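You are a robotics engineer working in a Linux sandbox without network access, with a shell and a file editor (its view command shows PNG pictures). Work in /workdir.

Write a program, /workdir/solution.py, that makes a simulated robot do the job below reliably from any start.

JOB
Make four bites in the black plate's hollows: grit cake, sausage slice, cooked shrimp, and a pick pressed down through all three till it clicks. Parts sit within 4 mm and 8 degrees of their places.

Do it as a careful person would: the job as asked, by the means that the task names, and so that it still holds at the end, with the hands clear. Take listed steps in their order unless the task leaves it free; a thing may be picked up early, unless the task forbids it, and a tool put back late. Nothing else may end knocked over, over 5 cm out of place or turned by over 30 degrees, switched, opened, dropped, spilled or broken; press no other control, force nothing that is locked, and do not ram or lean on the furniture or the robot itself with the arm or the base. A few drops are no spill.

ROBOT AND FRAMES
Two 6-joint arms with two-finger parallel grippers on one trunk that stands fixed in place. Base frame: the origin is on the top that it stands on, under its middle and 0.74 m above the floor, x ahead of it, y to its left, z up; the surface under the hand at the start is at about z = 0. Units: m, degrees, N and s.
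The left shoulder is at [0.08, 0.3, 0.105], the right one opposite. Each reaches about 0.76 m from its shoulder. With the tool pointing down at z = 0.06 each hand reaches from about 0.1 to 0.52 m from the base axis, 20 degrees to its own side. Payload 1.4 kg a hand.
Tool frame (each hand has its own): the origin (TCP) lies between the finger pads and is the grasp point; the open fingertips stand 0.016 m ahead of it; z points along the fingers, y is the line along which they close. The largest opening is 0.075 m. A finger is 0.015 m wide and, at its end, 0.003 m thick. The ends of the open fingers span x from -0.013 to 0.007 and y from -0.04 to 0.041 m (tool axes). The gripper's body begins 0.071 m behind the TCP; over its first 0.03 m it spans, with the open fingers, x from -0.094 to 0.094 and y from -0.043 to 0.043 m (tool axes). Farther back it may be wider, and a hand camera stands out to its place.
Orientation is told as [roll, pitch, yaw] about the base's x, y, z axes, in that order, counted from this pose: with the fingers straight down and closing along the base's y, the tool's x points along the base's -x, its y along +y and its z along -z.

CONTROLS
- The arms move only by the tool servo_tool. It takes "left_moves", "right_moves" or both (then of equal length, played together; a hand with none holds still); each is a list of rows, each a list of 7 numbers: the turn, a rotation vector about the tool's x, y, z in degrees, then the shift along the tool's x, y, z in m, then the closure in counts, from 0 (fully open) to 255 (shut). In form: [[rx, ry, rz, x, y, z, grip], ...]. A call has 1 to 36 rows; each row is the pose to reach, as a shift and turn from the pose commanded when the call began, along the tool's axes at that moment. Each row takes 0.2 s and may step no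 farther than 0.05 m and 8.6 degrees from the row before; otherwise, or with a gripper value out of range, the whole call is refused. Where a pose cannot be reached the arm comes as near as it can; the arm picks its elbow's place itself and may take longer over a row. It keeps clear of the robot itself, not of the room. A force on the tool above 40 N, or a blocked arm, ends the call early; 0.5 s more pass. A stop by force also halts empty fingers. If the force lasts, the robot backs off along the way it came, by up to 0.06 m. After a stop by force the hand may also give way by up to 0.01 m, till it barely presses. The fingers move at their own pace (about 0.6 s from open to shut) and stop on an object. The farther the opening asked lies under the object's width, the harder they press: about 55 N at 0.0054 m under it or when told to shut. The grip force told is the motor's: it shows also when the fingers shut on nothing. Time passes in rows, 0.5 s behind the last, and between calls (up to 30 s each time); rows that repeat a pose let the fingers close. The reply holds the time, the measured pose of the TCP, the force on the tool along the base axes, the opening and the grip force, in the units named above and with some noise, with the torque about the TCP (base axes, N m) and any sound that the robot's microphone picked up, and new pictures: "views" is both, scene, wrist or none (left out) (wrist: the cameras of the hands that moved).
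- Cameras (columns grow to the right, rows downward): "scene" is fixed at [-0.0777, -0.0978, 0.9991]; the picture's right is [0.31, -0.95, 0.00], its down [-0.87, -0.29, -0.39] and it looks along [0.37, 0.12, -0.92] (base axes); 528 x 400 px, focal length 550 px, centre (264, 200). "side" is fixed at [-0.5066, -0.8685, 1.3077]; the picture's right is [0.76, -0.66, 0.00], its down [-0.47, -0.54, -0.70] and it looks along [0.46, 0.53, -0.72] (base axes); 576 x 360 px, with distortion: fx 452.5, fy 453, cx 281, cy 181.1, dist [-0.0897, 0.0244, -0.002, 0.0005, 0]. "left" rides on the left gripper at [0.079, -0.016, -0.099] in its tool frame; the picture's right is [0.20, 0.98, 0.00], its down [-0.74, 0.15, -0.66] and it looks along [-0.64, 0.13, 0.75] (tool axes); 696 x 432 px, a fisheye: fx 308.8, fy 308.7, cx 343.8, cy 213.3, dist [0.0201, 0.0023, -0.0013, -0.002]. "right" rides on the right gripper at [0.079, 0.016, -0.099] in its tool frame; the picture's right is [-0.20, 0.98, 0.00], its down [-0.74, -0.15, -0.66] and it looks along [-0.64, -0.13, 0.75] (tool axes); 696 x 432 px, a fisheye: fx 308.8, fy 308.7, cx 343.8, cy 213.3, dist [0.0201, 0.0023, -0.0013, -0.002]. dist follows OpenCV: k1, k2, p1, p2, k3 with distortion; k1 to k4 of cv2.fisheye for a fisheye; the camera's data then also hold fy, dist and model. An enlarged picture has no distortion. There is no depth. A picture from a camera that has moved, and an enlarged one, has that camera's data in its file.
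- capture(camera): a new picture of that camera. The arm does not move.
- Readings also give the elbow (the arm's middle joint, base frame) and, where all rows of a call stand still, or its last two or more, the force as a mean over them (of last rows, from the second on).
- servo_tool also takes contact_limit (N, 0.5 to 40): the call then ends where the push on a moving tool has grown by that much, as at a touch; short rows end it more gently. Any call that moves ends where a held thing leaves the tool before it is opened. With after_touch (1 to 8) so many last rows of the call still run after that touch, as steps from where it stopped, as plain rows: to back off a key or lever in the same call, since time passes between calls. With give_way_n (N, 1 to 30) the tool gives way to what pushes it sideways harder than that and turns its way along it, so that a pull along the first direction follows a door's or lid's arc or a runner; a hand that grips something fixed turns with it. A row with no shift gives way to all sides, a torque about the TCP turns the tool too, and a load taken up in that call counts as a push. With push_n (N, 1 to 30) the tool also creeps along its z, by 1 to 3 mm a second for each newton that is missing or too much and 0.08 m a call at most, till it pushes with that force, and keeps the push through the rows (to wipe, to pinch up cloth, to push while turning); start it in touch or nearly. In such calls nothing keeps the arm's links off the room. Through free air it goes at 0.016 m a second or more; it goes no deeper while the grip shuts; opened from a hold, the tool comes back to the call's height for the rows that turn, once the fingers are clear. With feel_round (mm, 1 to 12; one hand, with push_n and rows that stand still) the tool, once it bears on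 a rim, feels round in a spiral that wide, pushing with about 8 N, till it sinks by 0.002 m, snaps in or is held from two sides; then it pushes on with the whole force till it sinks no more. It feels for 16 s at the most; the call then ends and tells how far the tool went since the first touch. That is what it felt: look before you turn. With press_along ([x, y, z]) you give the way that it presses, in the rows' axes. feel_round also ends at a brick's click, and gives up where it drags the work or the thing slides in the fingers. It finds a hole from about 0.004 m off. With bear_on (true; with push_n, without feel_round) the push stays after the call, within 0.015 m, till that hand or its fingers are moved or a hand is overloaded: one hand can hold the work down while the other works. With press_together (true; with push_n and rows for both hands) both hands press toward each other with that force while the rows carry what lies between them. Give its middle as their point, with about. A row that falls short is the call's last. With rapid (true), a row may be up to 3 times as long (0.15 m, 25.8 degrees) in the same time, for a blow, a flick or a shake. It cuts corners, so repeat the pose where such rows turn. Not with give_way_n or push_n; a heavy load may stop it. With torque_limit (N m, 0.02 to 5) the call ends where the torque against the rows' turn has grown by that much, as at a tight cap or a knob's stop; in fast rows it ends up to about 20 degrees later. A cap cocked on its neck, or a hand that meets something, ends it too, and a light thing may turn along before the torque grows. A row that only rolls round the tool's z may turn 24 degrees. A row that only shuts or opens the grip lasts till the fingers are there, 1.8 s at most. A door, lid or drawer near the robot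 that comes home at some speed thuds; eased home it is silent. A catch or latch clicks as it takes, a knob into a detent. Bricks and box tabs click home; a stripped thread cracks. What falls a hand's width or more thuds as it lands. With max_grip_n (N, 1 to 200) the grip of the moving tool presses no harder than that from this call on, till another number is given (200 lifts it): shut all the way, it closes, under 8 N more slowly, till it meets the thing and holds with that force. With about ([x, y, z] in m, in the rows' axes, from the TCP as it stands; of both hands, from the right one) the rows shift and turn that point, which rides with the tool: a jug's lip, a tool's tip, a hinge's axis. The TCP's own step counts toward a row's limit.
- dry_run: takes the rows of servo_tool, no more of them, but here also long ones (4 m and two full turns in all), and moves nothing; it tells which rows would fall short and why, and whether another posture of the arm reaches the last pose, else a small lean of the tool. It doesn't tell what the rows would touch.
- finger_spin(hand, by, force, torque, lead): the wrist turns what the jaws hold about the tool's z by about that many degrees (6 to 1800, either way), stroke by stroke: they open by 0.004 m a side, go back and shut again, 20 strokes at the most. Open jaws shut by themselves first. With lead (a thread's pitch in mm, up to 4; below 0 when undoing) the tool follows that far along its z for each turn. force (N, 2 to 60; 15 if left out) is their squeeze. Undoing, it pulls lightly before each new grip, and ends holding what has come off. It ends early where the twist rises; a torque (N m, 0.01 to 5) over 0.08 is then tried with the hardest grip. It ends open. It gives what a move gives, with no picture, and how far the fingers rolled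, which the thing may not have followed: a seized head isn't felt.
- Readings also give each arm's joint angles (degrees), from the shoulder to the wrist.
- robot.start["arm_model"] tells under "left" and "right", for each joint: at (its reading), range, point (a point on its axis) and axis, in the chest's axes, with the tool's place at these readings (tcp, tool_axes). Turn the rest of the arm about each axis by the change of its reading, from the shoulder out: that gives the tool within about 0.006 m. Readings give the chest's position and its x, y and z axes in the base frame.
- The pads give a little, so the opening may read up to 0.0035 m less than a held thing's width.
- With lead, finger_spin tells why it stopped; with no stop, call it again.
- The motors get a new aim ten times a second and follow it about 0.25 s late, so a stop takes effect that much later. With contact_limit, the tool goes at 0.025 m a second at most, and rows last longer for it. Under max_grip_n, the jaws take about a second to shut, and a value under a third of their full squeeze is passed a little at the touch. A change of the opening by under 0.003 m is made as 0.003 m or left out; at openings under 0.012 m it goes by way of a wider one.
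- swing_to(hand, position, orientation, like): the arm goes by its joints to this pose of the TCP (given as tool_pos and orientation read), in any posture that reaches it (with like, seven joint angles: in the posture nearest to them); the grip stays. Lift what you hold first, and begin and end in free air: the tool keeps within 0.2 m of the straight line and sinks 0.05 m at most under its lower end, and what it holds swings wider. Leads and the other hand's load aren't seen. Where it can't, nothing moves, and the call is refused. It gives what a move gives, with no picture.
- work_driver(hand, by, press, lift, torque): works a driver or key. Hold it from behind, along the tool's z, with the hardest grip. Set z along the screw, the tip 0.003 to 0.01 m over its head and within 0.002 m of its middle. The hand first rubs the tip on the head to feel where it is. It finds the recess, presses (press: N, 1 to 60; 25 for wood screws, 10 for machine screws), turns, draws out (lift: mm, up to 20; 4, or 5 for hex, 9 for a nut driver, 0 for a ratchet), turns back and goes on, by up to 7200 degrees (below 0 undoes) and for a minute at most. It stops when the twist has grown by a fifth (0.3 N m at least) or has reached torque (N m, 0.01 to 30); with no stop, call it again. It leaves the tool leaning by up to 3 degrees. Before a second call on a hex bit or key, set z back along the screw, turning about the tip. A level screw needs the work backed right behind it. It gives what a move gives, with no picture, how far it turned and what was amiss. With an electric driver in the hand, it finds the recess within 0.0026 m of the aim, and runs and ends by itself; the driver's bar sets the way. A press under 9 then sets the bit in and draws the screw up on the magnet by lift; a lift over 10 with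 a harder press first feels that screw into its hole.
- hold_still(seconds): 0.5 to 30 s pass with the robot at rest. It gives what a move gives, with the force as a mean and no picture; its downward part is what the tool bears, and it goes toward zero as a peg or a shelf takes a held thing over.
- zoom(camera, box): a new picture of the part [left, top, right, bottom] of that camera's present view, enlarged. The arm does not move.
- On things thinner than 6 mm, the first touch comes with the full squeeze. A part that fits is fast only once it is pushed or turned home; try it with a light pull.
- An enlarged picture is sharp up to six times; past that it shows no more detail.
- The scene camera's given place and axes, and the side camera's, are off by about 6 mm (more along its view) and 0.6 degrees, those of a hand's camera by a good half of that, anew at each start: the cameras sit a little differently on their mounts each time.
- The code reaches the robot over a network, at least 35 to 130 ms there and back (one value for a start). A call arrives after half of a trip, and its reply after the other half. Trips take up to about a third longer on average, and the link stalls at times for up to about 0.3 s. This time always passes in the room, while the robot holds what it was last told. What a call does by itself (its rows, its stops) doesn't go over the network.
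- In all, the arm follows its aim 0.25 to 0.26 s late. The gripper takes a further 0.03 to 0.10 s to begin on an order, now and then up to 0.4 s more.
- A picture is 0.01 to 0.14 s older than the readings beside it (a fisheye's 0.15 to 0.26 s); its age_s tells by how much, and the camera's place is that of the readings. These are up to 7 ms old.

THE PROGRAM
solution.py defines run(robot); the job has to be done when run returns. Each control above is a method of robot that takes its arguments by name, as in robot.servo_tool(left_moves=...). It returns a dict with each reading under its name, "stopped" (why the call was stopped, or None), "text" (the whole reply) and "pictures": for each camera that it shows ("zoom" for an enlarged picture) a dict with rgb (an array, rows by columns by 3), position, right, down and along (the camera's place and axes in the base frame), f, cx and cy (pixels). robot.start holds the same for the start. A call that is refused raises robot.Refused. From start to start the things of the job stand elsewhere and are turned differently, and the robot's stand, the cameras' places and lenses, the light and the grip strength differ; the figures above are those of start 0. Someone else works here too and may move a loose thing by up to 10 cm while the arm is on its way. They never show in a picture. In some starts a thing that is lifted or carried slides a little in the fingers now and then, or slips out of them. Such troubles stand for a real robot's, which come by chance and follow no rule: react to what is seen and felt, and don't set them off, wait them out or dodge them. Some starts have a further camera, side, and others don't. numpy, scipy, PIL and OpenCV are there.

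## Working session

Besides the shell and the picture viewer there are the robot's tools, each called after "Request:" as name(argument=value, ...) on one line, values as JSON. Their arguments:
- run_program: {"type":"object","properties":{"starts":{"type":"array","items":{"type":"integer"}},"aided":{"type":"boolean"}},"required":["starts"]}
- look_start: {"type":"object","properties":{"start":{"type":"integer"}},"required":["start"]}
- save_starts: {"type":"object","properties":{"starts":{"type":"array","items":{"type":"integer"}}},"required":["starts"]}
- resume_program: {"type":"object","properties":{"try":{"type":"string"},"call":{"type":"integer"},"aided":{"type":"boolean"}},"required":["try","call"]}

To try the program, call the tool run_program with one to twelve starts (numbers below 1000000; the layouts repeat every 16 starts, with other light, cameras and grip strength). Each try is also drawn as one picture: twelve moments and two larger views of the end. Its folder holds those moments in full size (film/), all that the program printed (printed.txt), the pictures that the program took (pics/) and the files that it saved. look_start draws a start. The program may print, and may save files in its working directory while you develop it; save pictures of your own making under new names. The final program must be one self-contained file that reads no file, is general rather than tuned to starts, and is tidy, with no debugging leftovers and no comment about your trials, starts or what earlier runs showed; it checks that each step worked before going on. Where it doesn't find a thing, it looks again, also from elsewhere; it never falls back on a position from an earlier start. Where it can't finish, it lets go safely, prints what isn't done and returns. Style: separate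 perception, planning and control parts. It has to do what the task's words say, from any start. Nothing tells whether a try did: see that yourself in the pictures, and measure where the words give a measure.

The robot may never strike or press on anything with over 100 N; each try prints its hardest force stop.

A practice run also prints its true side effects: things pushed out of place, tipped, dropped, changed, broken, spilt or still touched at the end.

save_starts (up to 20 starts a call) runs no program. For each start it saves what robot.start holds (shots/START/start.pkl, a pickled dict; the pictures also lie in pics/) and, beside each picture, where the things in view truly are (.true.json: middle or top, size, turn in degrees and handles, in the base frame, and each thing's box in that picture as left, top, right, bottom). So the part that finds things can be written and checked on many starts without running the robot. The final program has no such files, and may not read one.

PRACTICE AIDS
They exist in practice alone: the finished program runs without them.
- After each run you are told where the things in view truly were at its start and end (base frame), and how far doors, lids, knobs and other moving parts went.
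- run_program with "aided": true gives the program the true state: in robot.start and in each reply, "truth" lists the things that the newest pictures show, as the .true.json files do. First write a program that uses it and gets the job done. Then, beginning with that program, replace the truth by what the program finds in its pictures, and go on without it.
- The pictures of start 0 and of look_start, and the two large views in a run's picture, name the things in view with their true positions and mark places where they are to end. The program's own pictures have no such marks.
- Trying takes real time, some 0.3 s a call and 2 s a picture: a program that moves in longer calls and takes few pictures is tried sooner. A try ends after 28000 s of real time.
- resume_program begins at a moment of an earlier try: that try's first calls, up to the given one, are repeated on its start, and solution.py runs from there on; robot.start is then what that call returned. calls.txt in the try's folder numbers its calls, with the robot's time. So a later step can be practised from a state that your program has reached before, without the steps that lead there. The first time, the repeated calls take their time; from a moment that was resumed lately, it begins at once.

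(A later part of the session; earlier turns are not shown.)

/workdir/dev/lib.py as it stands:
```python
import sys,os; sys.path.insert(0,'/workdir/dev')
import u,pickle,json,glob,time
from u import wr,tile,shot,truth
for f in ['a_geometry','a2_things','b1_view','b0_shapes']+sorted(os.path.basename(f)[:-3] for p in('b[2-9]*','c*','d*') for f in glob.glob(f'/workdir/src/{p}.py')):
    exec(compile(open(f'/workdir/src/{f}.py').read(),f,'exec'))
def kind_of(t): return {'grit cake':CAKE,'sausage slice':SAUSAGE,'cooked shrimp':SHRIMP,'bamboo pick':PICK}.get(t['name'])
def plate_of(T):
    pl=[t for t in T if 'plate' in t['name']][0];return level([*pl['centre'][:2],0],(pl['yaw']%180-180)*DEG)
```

View /workdir/runs/022_start0/film.png

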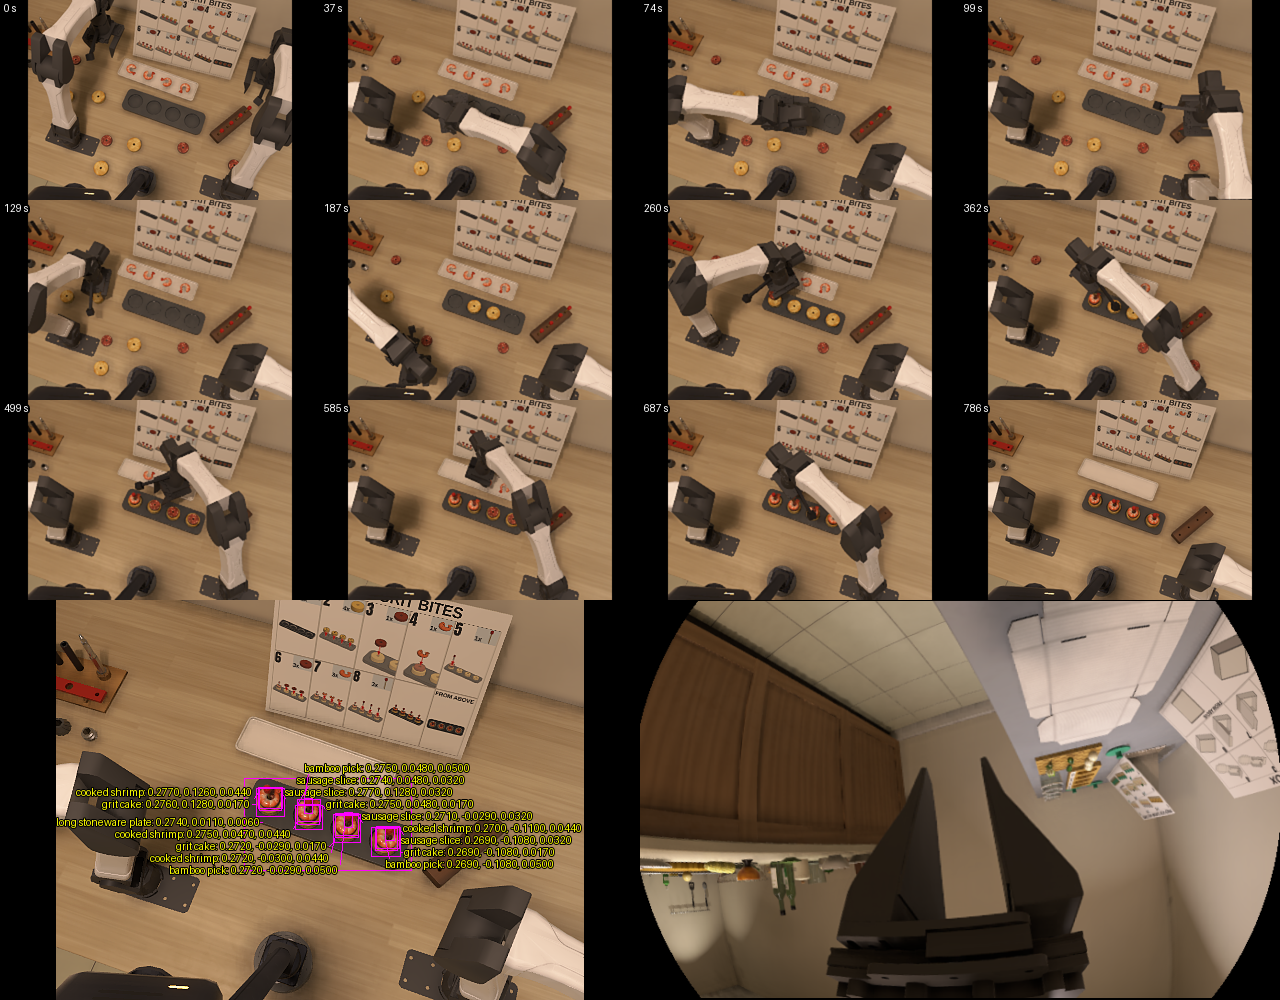

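```bash
cd /workdir && sed -e 's/vs true/vt/' runs/022_start0/trace.txt | awk 'NR>14' | cut -c1-150
```

```text
25 13 survey plate [0.283 0.008 -0.000] -92.1 card [0.495 -0.001 0.000] [3, 3, 4, 4] spots 12
41 50 calib [1.8 0.5 0.8 1.1 0.9 1.2 0.6] plate d [-7.0 6.1 0.0 0.0 0.0 0.2] off [-0.1 0.1 0.4 0.3 1.1 -0.8]
58 86 calib [1.8 1.2 2.6 1.4 1.4 1.7 1.2] plate d [0.2 3.5 0.0 0.0 0.0 -0.1] off [-0.0 -0.0 -0.1 -2.4 -0.2 -1.0]
62 92   measure saus [0.165 -0.298 0.000] d [-0.9 -1.3 0.1 0.0] sup 0.89 cand 1.00 vt [0.6 -0.3 0.1] tilt 0
69 105   measure grit [0.219 0.386 0.000] d [-2.3 3.5 0.2 0.0] sup 0.91 cand 0.50 vt [2.2 -2.3 0.2] tilt 0
69 105 MOVE grit cake left [0.257 0.268 0.000] -> 2 cost 0.0 lean 7
72 120   measure grit [0.257 0.268 0.001] d [0.6 -0.2 1.0 -0.0] sup 0.83 cand 0.91 vt [0.9 -1.0 1.2] tilt 0
74 124   settle [0.4 0.5 -0.3 0.0 -0.2 -0.4] calls 2
75 126   settle [0.2 -0.4 -0.3 -0.4 -0.1 0.0] calls 1
76 129   shut 0.0455 3.8 N
78 131   held grit d(tool) [-0.0 -0.4 1.1 0.0 0.0 -0.0] sup 0.91 tilt 0.3 vt [-0.1 -0.8 -0.1] tilt 0
80 134   held grit d(tool) [-0.2 0.0 0.3 0.0 0.0 -0.0] sup 0.91 tilt 0.3 vt [0.1 -0.3 0.2] tilt 0
80 134   plate d [0.6 -0.0 0.4 0.0 -0.0 -0.0] sup 0.77
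81 136   settle [0.1 -0.2 -0.2 -0.1 0.1 -0.4] calls 1
82 138   settle [0.2 0.7 -1.0 0.1 0.1 -0.3] calls 1
86 143   measure grit [0.281 -0.031 0.009] d [-0.7 -0.5 1.4 0.0] sup 0.91 cand 0.00 vt [-0.5 -1.1 1.4] tilt 0
86 143 PLACED grit cake 2 [0.5 -0.7 8.4] 
86 143 MOVE grit cake left [0.122 0.068 -0.000] -> 1 cost 0.0 lean 7
88 146   measure grit [0.122 0.069 0.001] d [0.4 0.5 0.8 -0.0] sup 0.82 cand 0.91 vt [0.9 -1.7 0.3] tilt 0
89 148   settle [-0.6 0.8 -0.4 0.1 0.0 -0.2] calls 1
90 150   settle [0.4 -0.3 0.1 -0.2 0.0 0.1] calls 1
91 153   shut 0.0446 4.1 N
93 155   held grit d(tool) [-0.0 -0.4 0.7 -0.0 0.0 0.0] sup 0.80 tilt 0.2 vt [0.3 -1.3 -0.1] tilt 0
95 158   held grit d(tool) [-0.1 0.0 0.3 0.0 0.0 -0.0] sup 0.89 tilt 0.3 vt [-0.5 -1.1 -0.2] tilt 0
95 158   plate d [0.1 -0.2 -0.0 0.0 -0.0 -0.0] sup 0.73
99 166   settle [0.1 0.5 1.2 -0.1 -0.2 -0.2] calls 4
100 168   settle [-0.4 0.8 -1.0 0.2 -0.0 -0.3] calls 1
104 172   measure grit [0.285 0.046 0.008] d [-0.1 -0.5 1.0 -0.0] sup 0.91 cand 0.00 vt [-0.4 -1.7 1.0] tilt 0
104 172 PLACED grit cake 1 [0.5 -0.1 8.0] 
104 172 MOVE grit cake left [0.005 0.150 -0.000] -> 3 cost 0.8 lean 15
106 177   measure grit [0.007 0.151 0.000] d [1.7 1.1 0.5 -0.0] sup 0.90 cand 0.91 vt [0.3 -0.2 -0.0] tilt 0
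107 180   settle [0.4 0.5 -1.8 0.1 0.0 0.3] calls 1
109 184   settle [-0.4 -0.3 -0.3 0.4 -0.2 0.1] calls 2
110 187   shut 0.0449 4.1 N
112 189   held grit d(tool) [0.2 -0.3 1.1 0.0 0.0 0.0] sup 0.87 tilt 0.2 vt [0.2 -0.1 -0.7] tilt 0
114 194   held grit d(tool) [-0.0 0.2 -0.1 -0.0 0.0 0.0] sup 0.91 tilt 0.4 vt [-0.8 -1.1 0.3] tilt 0
114 194   plate d [-0.1 -0.2 0.2 -0.0 0.0 -0.1] sup 0.69
119 205   settle [0.3 0.7 1.3 -0.1 0.0 0.1] calls 5
120 207   settle [-1.1 -0.1 -2.1 -0.1 0.3 -0.2] calls 1
124 211   measure grit [0.279 -0.108 0.009] d [0.2 1.5 1.6 -0.0] sup 0.87 cand 0.00 vt [-2.5 -0.9 1.6] tilt 0
124 211 PLACED grit cake 3 [-1.5 0.2 8.6] 
124 211 MOVE grit cake left [0.219 0.386 0.000] -> 0 cost 1.1 lean 10
126 216   measure grit [0.220 0.387 0.000] d [0.6 1.2 -0.1 -0.0] sup 0.91 cand 0.91 vt [0.7 -3.1 -0.4] tilt 0
127 218   settle [-0.4 0.4 0.5 -0.1 -0.1 0.2] calls 1
128 220   settle [0.5 0.2 0.8 -0.1 -0.1 0.2] calls 1
129 223   shut 0.0462 2.5 N
131 225   held grit d(tool) [0.0 -0.1 1.4 0.0 -0.0 0.0] sup 0.91 tilt 0.0 vt [-0.5 -2.7 -1.3] tilt 0
133 228   held grit d(tool) [-0.2 0.1 0.2 0.0 0.0 0.0] sup 0.91 tilt 0.5 vt [-1.5 -1.0 -0.8] tilt 1
133 228   plate d [-0.6 1.4 -0.6 -0.0 0.0 0.1] sup 0.74
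135 233   settle [-0.2 -0.2 0.4 0.1 0.0 -0.2] calls 2
136 235   settle [-0.0 -0.1 -0.9 0.1 0.2 0.0] calls 1
140 239   measure grit [0.286 0.127 0.009] d [-0.9 0.9 2.2 -0.0] sup 0.89 cand 0.00 vt [0.2 -0.8 2.2] tilt 0
140 239 PLACED grit cake 0 [-0.9 -0.9 9.2] 
140 239 MOVE sausage slice left [0.105 0.172 -0.000] -> 0 cost 0.3 lean 7
142 244   measure saus [0.107 0.172 -0.001] d [1.7 0.3 -0.8 0.0] sup 0.90 cand 0.88 vt [2.1 1.1 -0.7] tilt 0
143 246   settle [0.2 -0.6 0.8 -0.6 -0.2 0.2] calls 1
146 252   settle [-0.0 -0.5 0.1 -0.5 -0.3 -0.2] calls 3
147 255   shut 0.0406 2.1 N
149 257   held saus d(tool) [0.1 0.1 0.0 -0.0 -0.0 -0.0] sup 0.78 tilt 0.2 vt [1.5 -0.6 -0.8] tilt 0
151 260   held saus d(tool) [0.1 -0.1 -0.0 0.0 -0.0 -0.0] sup 0.87 tilt 0.5 vt [1.6 -0.0 -0.4] tilt 0
151 260   measure grit [0.286 0.126 0.009] d [-0.3 -0.7 0.2 -0.0] sup 0.86 cand 0.00 vt [0.9 -1.1 2.4] tilt 0
152 262   settle [-0.5 0.4 -0.7 0.2 0.0 -0.3] calls 1
153 264   settle [0.6 -0.2 -0.3 -0.2 -0.0 -0.2] calls 1
157 268   measure saus [0.285 0.127 0.027] d [-1.3 0.5 0.3 0.0] sup 0.80 cand 0.00 vt [0.7 -0.1 0.3] tilt 0
157 268 PLACED sausage slice 0 [-1.3 -2.2 27.3] 
157 268 MOVE shrimp left [0.417 0.191 0.004] -> 0 cost 0.2 lean 0
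159 272   measure shri [0.417 0.190 0.004] d [-0.1 -1.0 -0.6 0.0] sup 0.82 cand 0.87 vt [0.3 1.2 -0.4] tilt 0 yaw -0
160 275   settle [-0.9 1.0 -0.2 0.1 0.2 -0.4] calls 1
161 277   settle [-0.6 -0.2 0.0 0.1 -0.0 -0.3] calls 1
162 280   shut 0.0393 3.3 N
164 282   held shri d(tool) [-0.8 0.6 1.0 0.0 0.3 -1.0] sup 0.74 tilt 0.5 vt [1.4 0.3 -1.5] tilt 0 yaw 1
166 286   held shri d(tool) [0.1 0.0 0.1 0.0 -0.8 1.3] sup 0.64 tilt 0.9 vt [-1.6 0.8 -1.5] tilt 1 yaw 0
166 286   measure saus [0.285 0.127 0.027] d [-0.1 0.5 -0.2 0.0] sup 0.89 cand 0.00 vt [0.2 -0.2 0.0] tilt 0
170 295   settle [0.6 0.1 0.1 0.0 -0.4 -0.2] calls 4
171 297   settle [0.1 0.1 -1.1 0.1 -0.1 -0.2] calls 1
175 301   measure shri [0.284 0.126 0.040] d [-2.9 -0.2 3.0 0.1] sup 0.73 cand 0.00 vt [0.3 -1.8 3.0] tilt 0 yaw 0
175 301 LEFT LOOSE shrimp 0
175 301 MOVE shrimp left [0.284 0.126 0.040] -> 0 cost 0.1 lean 7
177 303   measure shri [0.284 0.125 0.040] d [0.4 -0.3 -0.2 0.7] sup 0.70 cand 0.73 vt [0.7 -1.4 2.8] tilt 0 yaw 1
178 306   settle [-0.2 -0.9 0.7 -0.1 -0.4 -0.1] calls 1
179 308   settle [0.2 -0.1 -0.3 -0.3 -0.1 -0.0] calls 1
181 312   shut 0.0396 2.6 N
183 314   held shri d(tool) [-0.7 0.4 1.3 -0.1 1.3 0.1] sup 0.64 tilt 1.4 vt [0.1 -1.0 1.2] tilt 0 yaw 1
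185 316   held shri d(tool) [-0.5 0.1 0.8 0.1 -0.2 0.5] sup 0.72 tilt 0.4 vt [0.4 0.4 1.5] tilt 1 yaw -0
185 316   measure saus [0.285 0.127 0.027] d [0.2 -0.6 -0.3 0.0] sup 0.80 cand 0.00 vt [1.3 0.1 -0.0] tilt 0
188 322   settle [-0.1 0.4 0.0 -0.1 -0.1 -0.0] calls 3
189 324   settle [-1.5 0.7 -1.4 -0.1 0.2 -0.2] calls 1
193 329   measure shri [0.287 0.124 0.039] d [0.2 -1.0 2.7 0.5] sup 0.78 cand 0.00 vt [0.1 -1.7 2.7] tilt 0 yaw 0
193 329 PLACED shrimp 0 [1.0 0.2 39.7] 0.5
193 329 MOVE pick right [0.370 -0.293 0.005] -> 0 cost 0.1 lean 22
196 339   measure pick [0.369 -0.294 0.006] d [-0.6 -0.5 0.9 -0.0] sup 0.91 cand 0.91 vt [26.3 40.1 1.4] tilt 3
198 343   settle [0.5 0.3 0.7 0.1 -0.2 -0.1] calls 2
199 345   settle [0.5 -0.0 0.3 0.1 -0.4 -0.0] calls 1
200 348   shut 0.0129 32.8 N
202 350   held pick d(tool) [-0.0 -0.3 3.2 -0.0 -1.0 0.0] sup 0.81 tilt 1.4 vt [23.2 40.6 55.2] tilt 3
204 354   held pick d(tool) [-0.2 -0.1 0.4 -0.0 -0.1 0.0] sup 0.80 tilt 0.4 vt [-343.4 16.5 63.9] tilt 3
204 354   measure shri [0.286 0.122 0.039] d [-1.1 -2.0 -0.1 0.5] sup 0.75 cand 0.00 vt [2.1 -2.7 2.6] tilt 0 yaw 1
209 364   settle [2.9 3.8 -0.1 0.4 -0.4 -0.4] calls 5
214 374   settle [1.3 3.2 -0.7 0.3 -0.5 -0.3] calls 5
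216 377   before press [0.7 1.3 7.5 0.4 -0.2 0.1]
219 382   press True [1.5 -2.5 -2.6 -0.6 0.3 -0.1] calls 3
223 386   measure pick [0.284 0.124 0.012] d [-0.3 -0.2 1.2 0.0] sup 0.91 cand 0.00 vt [-342.8 19.3 7.2] tilt 3
223 386 PLACED pick 0 [-0.9 -1.9 12.2] 
223 386 MOVE sausage slice right [0.169 -0.106 0.001] -> 3 cost 0.0 lean 7
225 390   measure saus [0.170 -0.106 -0.000] d [1.5 0.2 -1.0 -0.0] sup 0.90 cand 0.90 vt [-2.1 1.8 0.1] tilt 0
226 393   settle [0.1 -0.8 -0.5 0.0 -0.2 -0.3] calls 1
227 395   settle [-0.4 0.0 -0.4 0.0 -0.2 -0.1] calls 1
228 398   shut 0.0386 7.1 N
230 400   held saus d(tool) [0.1 -0.0 0.1 0.0 -0.0 -0.0] sup 0.83 tilt 0.3 vt [-1.8 0.7 -0.4] tilt 0
232 402   held saus d(tool) [0.1 0.1 -0.2 0.0 -0.0 -0.0] sup 0.89 tilt 0.2 vt [-1.7 1.2 0.5] tilt 0
232 402   measure grit [0.279 -0.111 0.008] d [1.6 -2.0 0.2 -0.0] sup 0.87 cand 0.00 vt [-0.6 0.7 1.8] tilt 0
235 408   settle [0.3 0.2 -0.5 -0.2 0.2 0.0] calls 3
236 410   settle [-0.4 -0.7 -0.8 -0.3 -0.2 0.0] calls 1
240 415   measure saus [0.279 -0.111 0.026] d [0.4 0.5 -0.9 -0.0] sup 0.86 cand 0.00 vt [-4.1 0.4 -0.9] tilt 0
240 415 PLACED sausage slice 3 [-2.0 0.6 26.1] 
240 415 MOVE sausage slice left [0.386 0.430 -0.000] -> 2 cost 0.0 lean 7
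243 426   measure saus [0.387 0.430 -0.000] d [0.8 0.2 -0.3 -0.0] sup 0.87 cand 0.88 vt [-4.8 -0.8 -0.1] tilt 0
244 428   settle [-0.1 0.3 0.1 -0.2 0.2 -0.0] calls 1
246 432   settle [0.1 -0.1 1.0 0.2 0.1 -0.1] calls 2
247 435   shut 0.0396 4.7 N
249 437   held saus d(tool) [-0.0 0.2 -0.3 -0.0 0.0 0.0] sup 0.87 tilt 0.5 vt [-4.0 -0.7 0.3] tilt 0
251 441   held saus d(tool) [0.0 0.1 0.2 0.0 0.0 -0.0] sup 0.83 tilt 0.3 vt [-3.9 -0.0 -0.2] tilt 0
251 441   measure grit [0.282 -0.031 0.008] d [0.9 3.9 0.2 -0.0] sup 0.88 cand 0.00 vt [-4.4 -1.3 1.6] tilt 0
253 445   settle [-0.1 -0.3 0.5 -0.1 0.2 -0.0] calls 2
254 448   settle [-0.2 0.4 -0.7 0.1 -0.0 0.1] calls 1
258 452   measure saus [0.282 -0.031 0.027] d [0.4 0.4 -0.2 -0.0] sup 0.86 cand 0.00 vt [0.0 -0.7 -0.2] tilt 0
258 452 PLACED sausage slice 2 [0.0 -0.3 26.8] 
258 452 MOVE sausage slice right [0.165 -0.298 0.000] -> 1 cost 4.3 lean 10
261 462   measure saus [0.165 -0.299 -0.001] d [0.2 -1.1 -0.7 0.0] sup 0.77 cand 0.89 vt [1.8 -1.1 -0.5] tilt 0
263 466   settle [1.1 -0.3 0.3 -0.1 -0.2 0.1] calls 2
268 477   settle [1.0 -0.9 -0.6 -0.4 -0.5 -0.2] calls 5
269 480   shut 0.0389 5.8 N
271 482   held saus d(tool) [0.5 0.3 -0.2 0.0 -0.0 -0.0] sup 0.83 tilt 0.5 vt [0.7 -0.7 0.5] tilt 1
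273 487   held saus d(tool) [0.5 0.1 -0.7 0.0 -0.0 0.0] sup 0.87 tilt 0.2 vt [0.1 -2.2 0.5] tilt 0
273 487   measure grit [0.285 0.045 0.008] d [0.0 -1.4 -0.3 0.0] sup 0.88 cand 0.00 vt [1.0 -1.7 0.7] tilt 0
275 491   settle [-0.2 -0.6 -1.4 -0.4 0.2 0.1] calls 2
276 493   settle [-1.1 0.8 -1.4 -0.0 0.2 0.2] calls 1
280 499   measure saus [0.287 0.043 0.026] d [1.8 -2.1 -0.3 -0.0] sup 0.81 cand 0.00 vt [-0.4 -0.9 -0.3] tilt 0
280 499 LEFT LOOSE sausage slice 1
280 499 MOVE sausage slice left [0.287 0.043 0.026] -> 1 cost 0.0 lean 7
283 511   measure saus [0.288 0.044 0.026] d [0.5 0.5 0.2 -0.0] sup 0.84 cand 0.81 vt [-0.9 -0.5 -0.1] tilt 0
284 513   settle [0.8 -0.6 1.9 -0.6 -0.3 -0.1] calls 1
285 515   settle [-0.0 0.2 -0.1 -0.4 0.0 -0.0] calls 1
286 518   shut 0.0386 6.5 N
288 520   held saus d(tool) [-0.0 0.2 0.1 0.0 0.0 -0.0] sup 0.91 tilt 0.3 vt [-1.4 -0.5 0.5] tilt 0
290 522   held saus d(tool) [-0.0 -0.1 -0.1 0.0 -0.0 -0.0] sup 0.87 tilt 0.3 vt [-0.6 -0.8 0.1] tilt 0
290 522   measure grit [0.285 0.046 0.008] d [0.1 0.8 0.6 -0.0] sup 0.88 cand 0.00 vt [-1.2 -1.6 1.6] tilt 0
291 525   settle [0.4 -0.2 0.8 -0.5 -0.4 -0.1] calls 1
292 526   settle [0.5 -0.3 0.3 -0.3 -0.4 -0.2] calls 1
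296 532   measure saus [0.285 0.047 0.027] d [-0.8 0.6 -0.3 -0.0] sup 0.84 cand 0.00 vt [-0.1 -0.5 -0.3] tilt 0
296 532 PLACED sausage slice 1 [-0.1 -0.9 26.7] 
296 532 MOVE shrimp left [0.413 0.113 0.004] -> 1 cost 0.6 lean 7
298 534   measure shri [0.413 0.113 0.004] d [0.3 -0.6 0.2 1.0] sup 0.81 cand 0.87 vt [-1.4 -1.3 0.1] tilt 0 yaw 0
299 537   settle [-1.1 -0.5 -0.4 0.1 0.1 -0.2] calls 1
301 541   settle [0.2 -0.5 -0.5 0.1 -0.1 -0.1] calls 2
302 544   shut 0.0389 4.9 N
304 546   held shri d(tool) [-0.8 1.2 -0.5 -0.1 1.4 0.8] sup 0.62 tilt 1.9 vt [-1.3 -1.2 0.9] tilt 0 yaw -1
306 548   held shri d(tool) [-0.1 0.1 0.8 0.1 -0.5 0.6] sup 0.65 tilt 0.8 vt [-2.2 -0.2 0.7] tilt 2 yaw -1
306 548   measure saus [0.285 0.047 0.027] d [-0.1 0.3 0.1 -0.0] sup 0.81 cand 0.00 vt [-0.4 -0.6 -0.2] tilt 0
309 555   settle [-0.3 -0.1 0.9 -0.1 0.1 0.2] calls 3
310 557   settle [-1.2 0.9 0.2 0.3 0.1 0.2] calls 1
314 561   measure shri [0.285 0.046 0.039] d [-0.4 -1.0 1.4 0.9] sup 0.71 cand 0.00 vt [-0.9 -2.1 1.4] tilt 0 yaw -0
314 561 PLACED shrimp 1 [1.0 -0.4 38.4] 0.9
314 561 MOVE shrimp right [0.407 0.035 0.004] -> 3 cost 0.3 lean 15
317 574   measure shri [0.407 0.036 0.003] d [-0.8 1.0 -1.3 -0.6] sup 0.80 cand 0.87 vt [-0.3 -2.4 -1.6] tilt 0 yaw -1
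318 576   settle [1.0 -0.6 0.6 0.1 0.1 0.2] calls 1
321 582   settle [-0.8 0.3 0.0 -0.2 -0.1 -0.0] calls 3
322 585   shut 0.0396 2.1 N
324 587   held shri d(tool) [-0.9 -0.1 -0.2 -0.5 0.7 -2.3] sup 0.71 tilt 0.6 vt [-1.1 -2.2 -1.4] tilt 0 yaw 2
326 591   held shri d(tool) [-0.2 -0.1 0.8 0.0 0.1 -0.4] sup 0.67 tilt 0.5 vt [0.1 0.6 -1.0] tilt 1 yaw 2
326 591   measure saus [0.279 -0.111 0.026] d [-1.3 -4.1 0.0 0.0] sup 0.81 cand 0.00 vt [0.0 -0.7 -0.9] tilt 0
331 602   settle [0.4 0.5 -0.5 -0.1 -0.1 0.2] calls 5
332 604   settle [0.4 0.8 -0.2 0.2 0.0 -0.1] calls 1
336 608   measure shri [0.275 -0.113 0.038] d [-3.0 0.6 1.2 -2.0] sup 0.75 cand 0.00 vt [-4.7 -0.3 1.2] tilt 0 yaw 0
336 608 LEFT LOOSE shrimp 3
336 608 MOVE shrimp right [0.275 -0.113 0.038] -> 3 cost 0.1 lean 7
338 610   measure shri [0.275 -0.113 0.039] d [-0.6 -0.2 0.6 0.6] sup 0.67 cand 0.75 vt [-4.5 -0.9 1.7] tilt 0 yaw 1
339 612   settle [-0.2 -0.8 -0.4 -0.1 0.1 0.2] calls 1
340 614   settle [0.2 -0.0 0.5 -0.1 0.3 0.1] calls 1
341 618   shut 0.0386 4.5 N
343 620   held shri d(tool) [-1.0 -0.0 1.6 -0.3 1.3 -1.0] sup 0.65 tilt 1.3 vt [-4.3 0.2 -0.1] tilt 0 yaw 2
345 621   held shri d(tool) [-0.6 -0.1 1.1 -0.2 0.1 -0.3] sup 0.66 tilt 0.1 vt [-3.6 0.7 -0.2] tilt 2 yaw 2
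345 621   measure saus [0.280 -0.111 0.026] d [0.6 -0.4 -0.0 -0.0] sup 0.83 cand 0.00 vt [-3.8 1.0 -0.9] tilt 0
346 624   settle [0.3 0.3 0.1 -0.0 0.2 0.1] calls 1
347 626   settle [-2.0 -1.1 0.5 -0.3 0.3 0.3] calls 1
351 630   measure shri [0.279 -0.112 0.039] d [-0.2 1.7 1.5 -1.8] sup 0.67 cand 0.00 vt [-4.8 -1.4 1.5] tilt 0 yaw 0
351 630 PLACED shrimp 3 [-1.7 -0.2 38.5] -1.8
351 630 MOVE shrimp right [0.403 -0.043 0.004] -> 2 cost 0.9 lean 0
353 633   measure shri [0.402 -0.044 0.004] d [-0.4 -0.7 -0.0 -0.6] sup 0.76 cand 0.83 vt [-3.8 -0.0 -0.1] tilt 0 yaw -1
355 638   settle [-0.2 0.3 0.7 0.3 0.1 -0.1] calls 2
356 640   settle [0.5 -0.8 0.0 -0.1 0.2 0.0] calls 1
357 642   shut 0.0389 4.8 N
359 644   held shri d(tool) [-0.8 -1.2 0.8 -0.3 0.2 -0.2] sup 0.64 tilt 0.5 vt [-2.6 0.1 -0.4] tilt 1 yaw -0
361 651   held shri d(tool) [-0.4 -0.0 0.7 -0.3 0.1 0.1] sup 0.69 tilt 0.4 vt [-4.7 -2.5 -0.7] tilt 1 yaw 0
361 651   measure saus [0.282 -0.031 0.026] d [-0.0 4.3 -0.6 -0.0] sup 0.75 cand 0.00 vt [-4.3 -0.9 -0.8] tilt 0
364 658   settle [0.7 -0.1 -1.4 -0.1 0.0 -0.3] calls 3
365 660   settle [0.5 0.7 0.4 0.2 -0.0 -0.1] calls 1
369 664   measure shri [0.283 -0.033 0.039] d [1.1 -1.6 2.6 0.1] sup 0.75 cand 0.00 vt [-0.4 -0.2 2.6] tilt 0 yaw 0
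369 664 PLACED shrimp 2 [1.6 1.2 39.6] 0.1
369 664 MOVE pick right [0.331 -0.268 0.005] -> 1 cost 0.0 lean 15
371 670   measure pick [0.331 -0.269 0.006] d [0.0 -1.5 1.0 0.0] sup 0.91 cand 0.91 vt [2.1 0.3 1.6] tilt 3
372 673   settle [-0.8 -0.0 -1.1 -0.1 0.1 0.1] calls 1
374 677   settle [-0.8 -0.5 -0.5 0.0 -0.1 -0.3] calls 2
375 680   shut 0.0125 32.8 N
377 682   held pick d(tool) [1.1 1.2 0.3 -0.7 1.1 0.2] sup 0.88 tilt 1.2 vt [1.1 -0.9 1.1] tilt 2
379 685   held pick d(tool) [-0.0 -0.1 0.2 0.1 0.2 -0.0] sup 0.88 tilt 0.1 vt [1.0 -0.6 1.4] tilt 1
379 685   measure shri [0.283 0.044 0.040] d [-1.1 -2.0 1.9 1.3] sup 0.70 cand 0.00 vt [1.1 -3.1 3.3] tilt 0 yaw 1
382 691   settle [-0.4 -0.2 -0.4 -0.2 -0.1 -0.3] calls 3
384 695   settle [0.2 -0.5 -0.7 -0.3 -0.1 -0.2] calls 2
386 698   before press [-0.5 -0.3 5.5 0.1 -0.1 0.1]
389 703   press True [0.2 -1.5 -1.1 -0.1 0.1 -0.1] calls 3
393 708   measure pick [0.283 0.044 0.012] d [-0.2 -0.3 -0.3 0.0] sup 0.91 cand 0.00 vt [-1.5 -0.4 -0.3] tilt 0
393 708 PLACED pick 1 [0.5 -0.7 10.7] 
393 708 MOVE pick right [0.292 -0.243 0.005] -> 2 cost 0.0 lean 15
395 711   measure pick [0.293 -0.245 0.006] d [0.3 -2.0 1.2 0.0] sup 0.91 cand 0.91 vt [-0.6 1.8 -0.2] tilt 3
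396 713   settle [0.8 -0.1 0.5 -0.3 -0.3 -0.3] calls 1
397 715   settle [0.1 -0.8 -0.0 -0.1 -0.2 -0.0] calls 1
398 718   shut 0.0125 33.1 N
400 720   held pick d(tool) [0.6 1.1 0.4 -0.9 0.6 0.2] sup 0.87 tilt 1.1 vt [-1.8 0.7 -0.1] tilt 2
402 723   held pick d(tool) [0.0 -0.1 0.2 0.1 0.2 -0.0] sup 0.88 tilt 0.5 vt [-1.4 0.2 -0.7] tilt 1
402 723   measure shri [0.281 -0.034 0.040] d [-1.4 1.3 -0.8 0.9] sup 0.77 cand 0.00 vt [-1.7 -1.7 1.7] tilt 0 yaw 1
403 725   settle [-0.3 0.0 -1.5 -0.4 0.2 -0.2] calls 1
405 729   settle [-0.0 0.3 0.5 0.3 0.2 -0.1] calls 2
407 732   before press [0.5 -0.5 6.8 0.3 -0.0 -0.2]
412 739   press True [-1.3 -1.4 0.4 0.3 -0.2 0.0] calls 5
416 744   measure pick [0.280 -0.033 0.012] d [1.0 -0.8 0.0 0.0] sup 0.91 cand 0.00 vt [-0.0 1.1 0.0] tilt 0
416 744 PLACED pick 2 [1.0 0.5 11.0] 
416 744 MOVE pick right [0.254 -0.217 0.005] -> 3 cost 0.0 lean 15
418 747   measure pick [0.254 -0.220 0.006] d [0.1 -2.9 1.3 -0.0] sup 0.91 cand 0.89 vt [2.3 2.4 0.7] tilt 3
419 750   settle [0.6 0.5 -0.3 -0.2 -0.3 -0.1] calls 1
420 752   settle [0.1 0.7 -0.1 -0.1 -0.2 0.0] calls 1
421 754   shut 0.0125 33.2 N
423 756   held pick d(tool) [0.4 0.1 0.7 -0.2 0.4 0.1] sup 0.87 tilt 0.6 vt [0.7 2.6 0.1] tilt 1
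425 759   held pick d(tool) [-0.2 -0.1 0.2 0.1 0.0 -0.0] sup 0.88 tilt 0.4 vt [-0.3 2.3 -0.4] tilt 1
425 759   measure shri [0.278 -0.113 0.040] d [1.5 -5.1 0.7 0.5] sup 0.74 cand 0.00 vt [0.3 0.2 2.2] tilt 0 yaw 1
428 765   settle [0.3 -0.3 0.5 -0.1 0.0 -0.0] calls 3
429 768   settle [0.6 -0.3 -0.4 -0.1 -0.2 0.1] calls 1
431 771   before press [-0.1 0.9 6.5 0.2 -0.1 -0.1]
434 775   press True [0.3 -0.4 -0.4 0.0 0.2 -0.3] calls 3
438 780   measure pick [0.277 -0.112 0.012] d [-1.2 1.3 0.1 0.0] sup 0.91 cand 0.00 vt [-5.1 0.0 0.1] tilt 0
438 780 PLACED pick 3 [-3.0 -0.8 11.1] 
```

```bash
cd /workdir && OMP_NUM_THREADS=1 python dev/show.py 022 124 157 164 175 202 204 336 359 425 && echo ok
```

```text
ok
```

View /workdir/tmp/a.png

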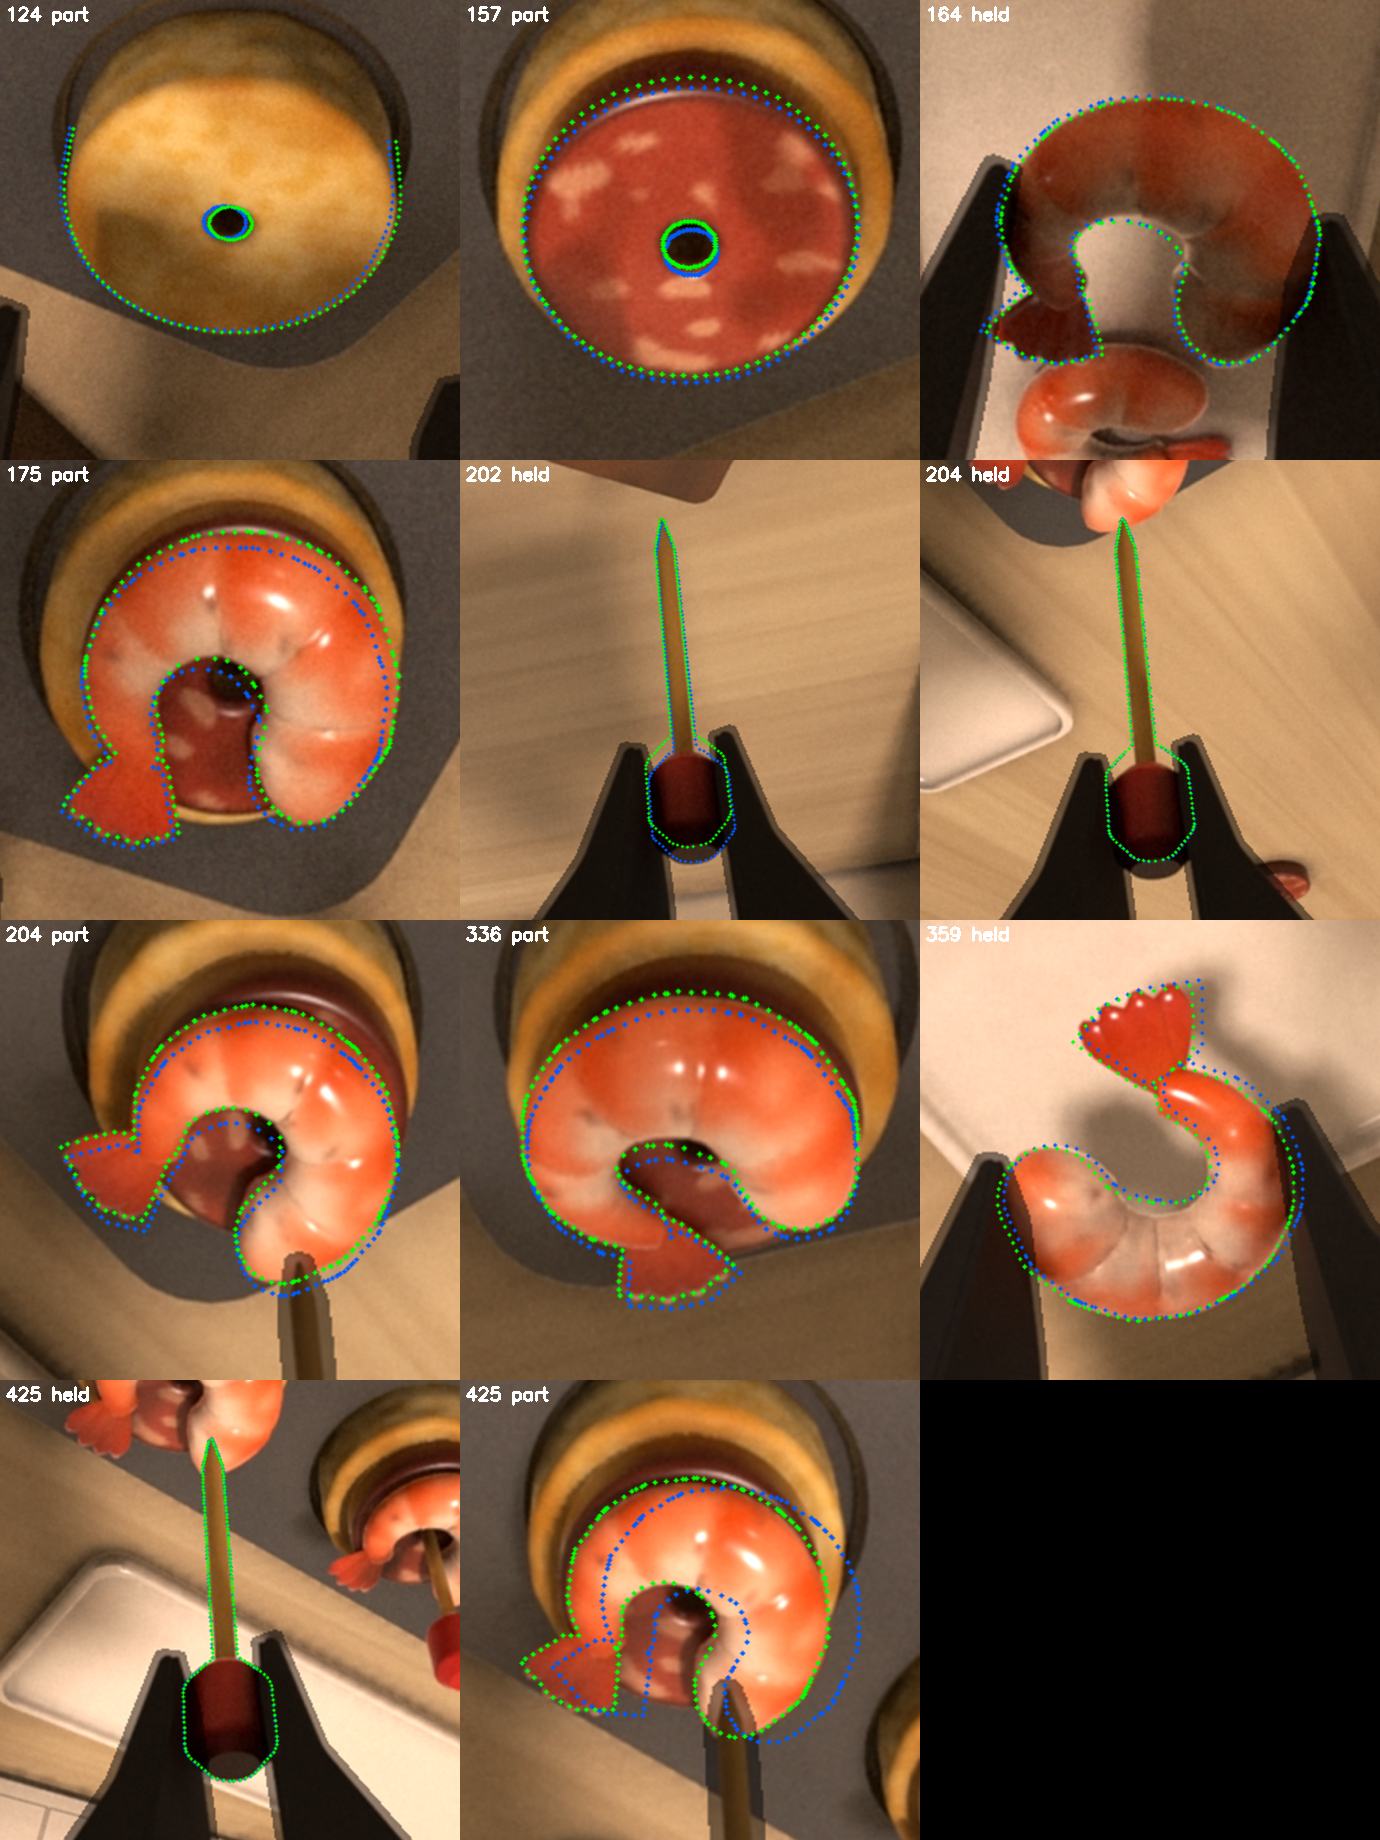

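```bash
cd /workdir && ls runs/022_start0/film | head -20; sed -n 200,220p runs/022_start0/calls.txt; ls runs/022_start0
```

```text
00_0s.png
01_37s.png
02_74s.png
03_99s.png
04_129s.png
05_187s.png
06_260s.png
07_362s.png
08_499s.png
09_585s.png
10_687s.png
11_786s.png
200 347.6 s servo_tool
201 350.0 s servo_tool
202 350.1 s zoom
203 353.7 s servo_tool
204 353.8 s zoom
205 355.9 s servo_tool
206 357.8 s servo_tool
207 359.8 s servo_tool
208 362.0 s servo_tool
209 364.0 s servo_tool
210 366.1 s servo_tool
211 368.1 s servo_tool
212 370.1 s servo_tool
213 372.1 s servo_tool
214 374.0 s servo_tool
215 375.6 s servo_tool
216 377.4 s servo_tool
217 379.0 s servo_tool
218 380.5 s servo_tool
219 381.7 s servo_tool
220 383.1 s servo_tool
calls.txt
clutter25.png
film
film.png
log.pkl
pics
printed.txt
solution.py
trace.txt
```

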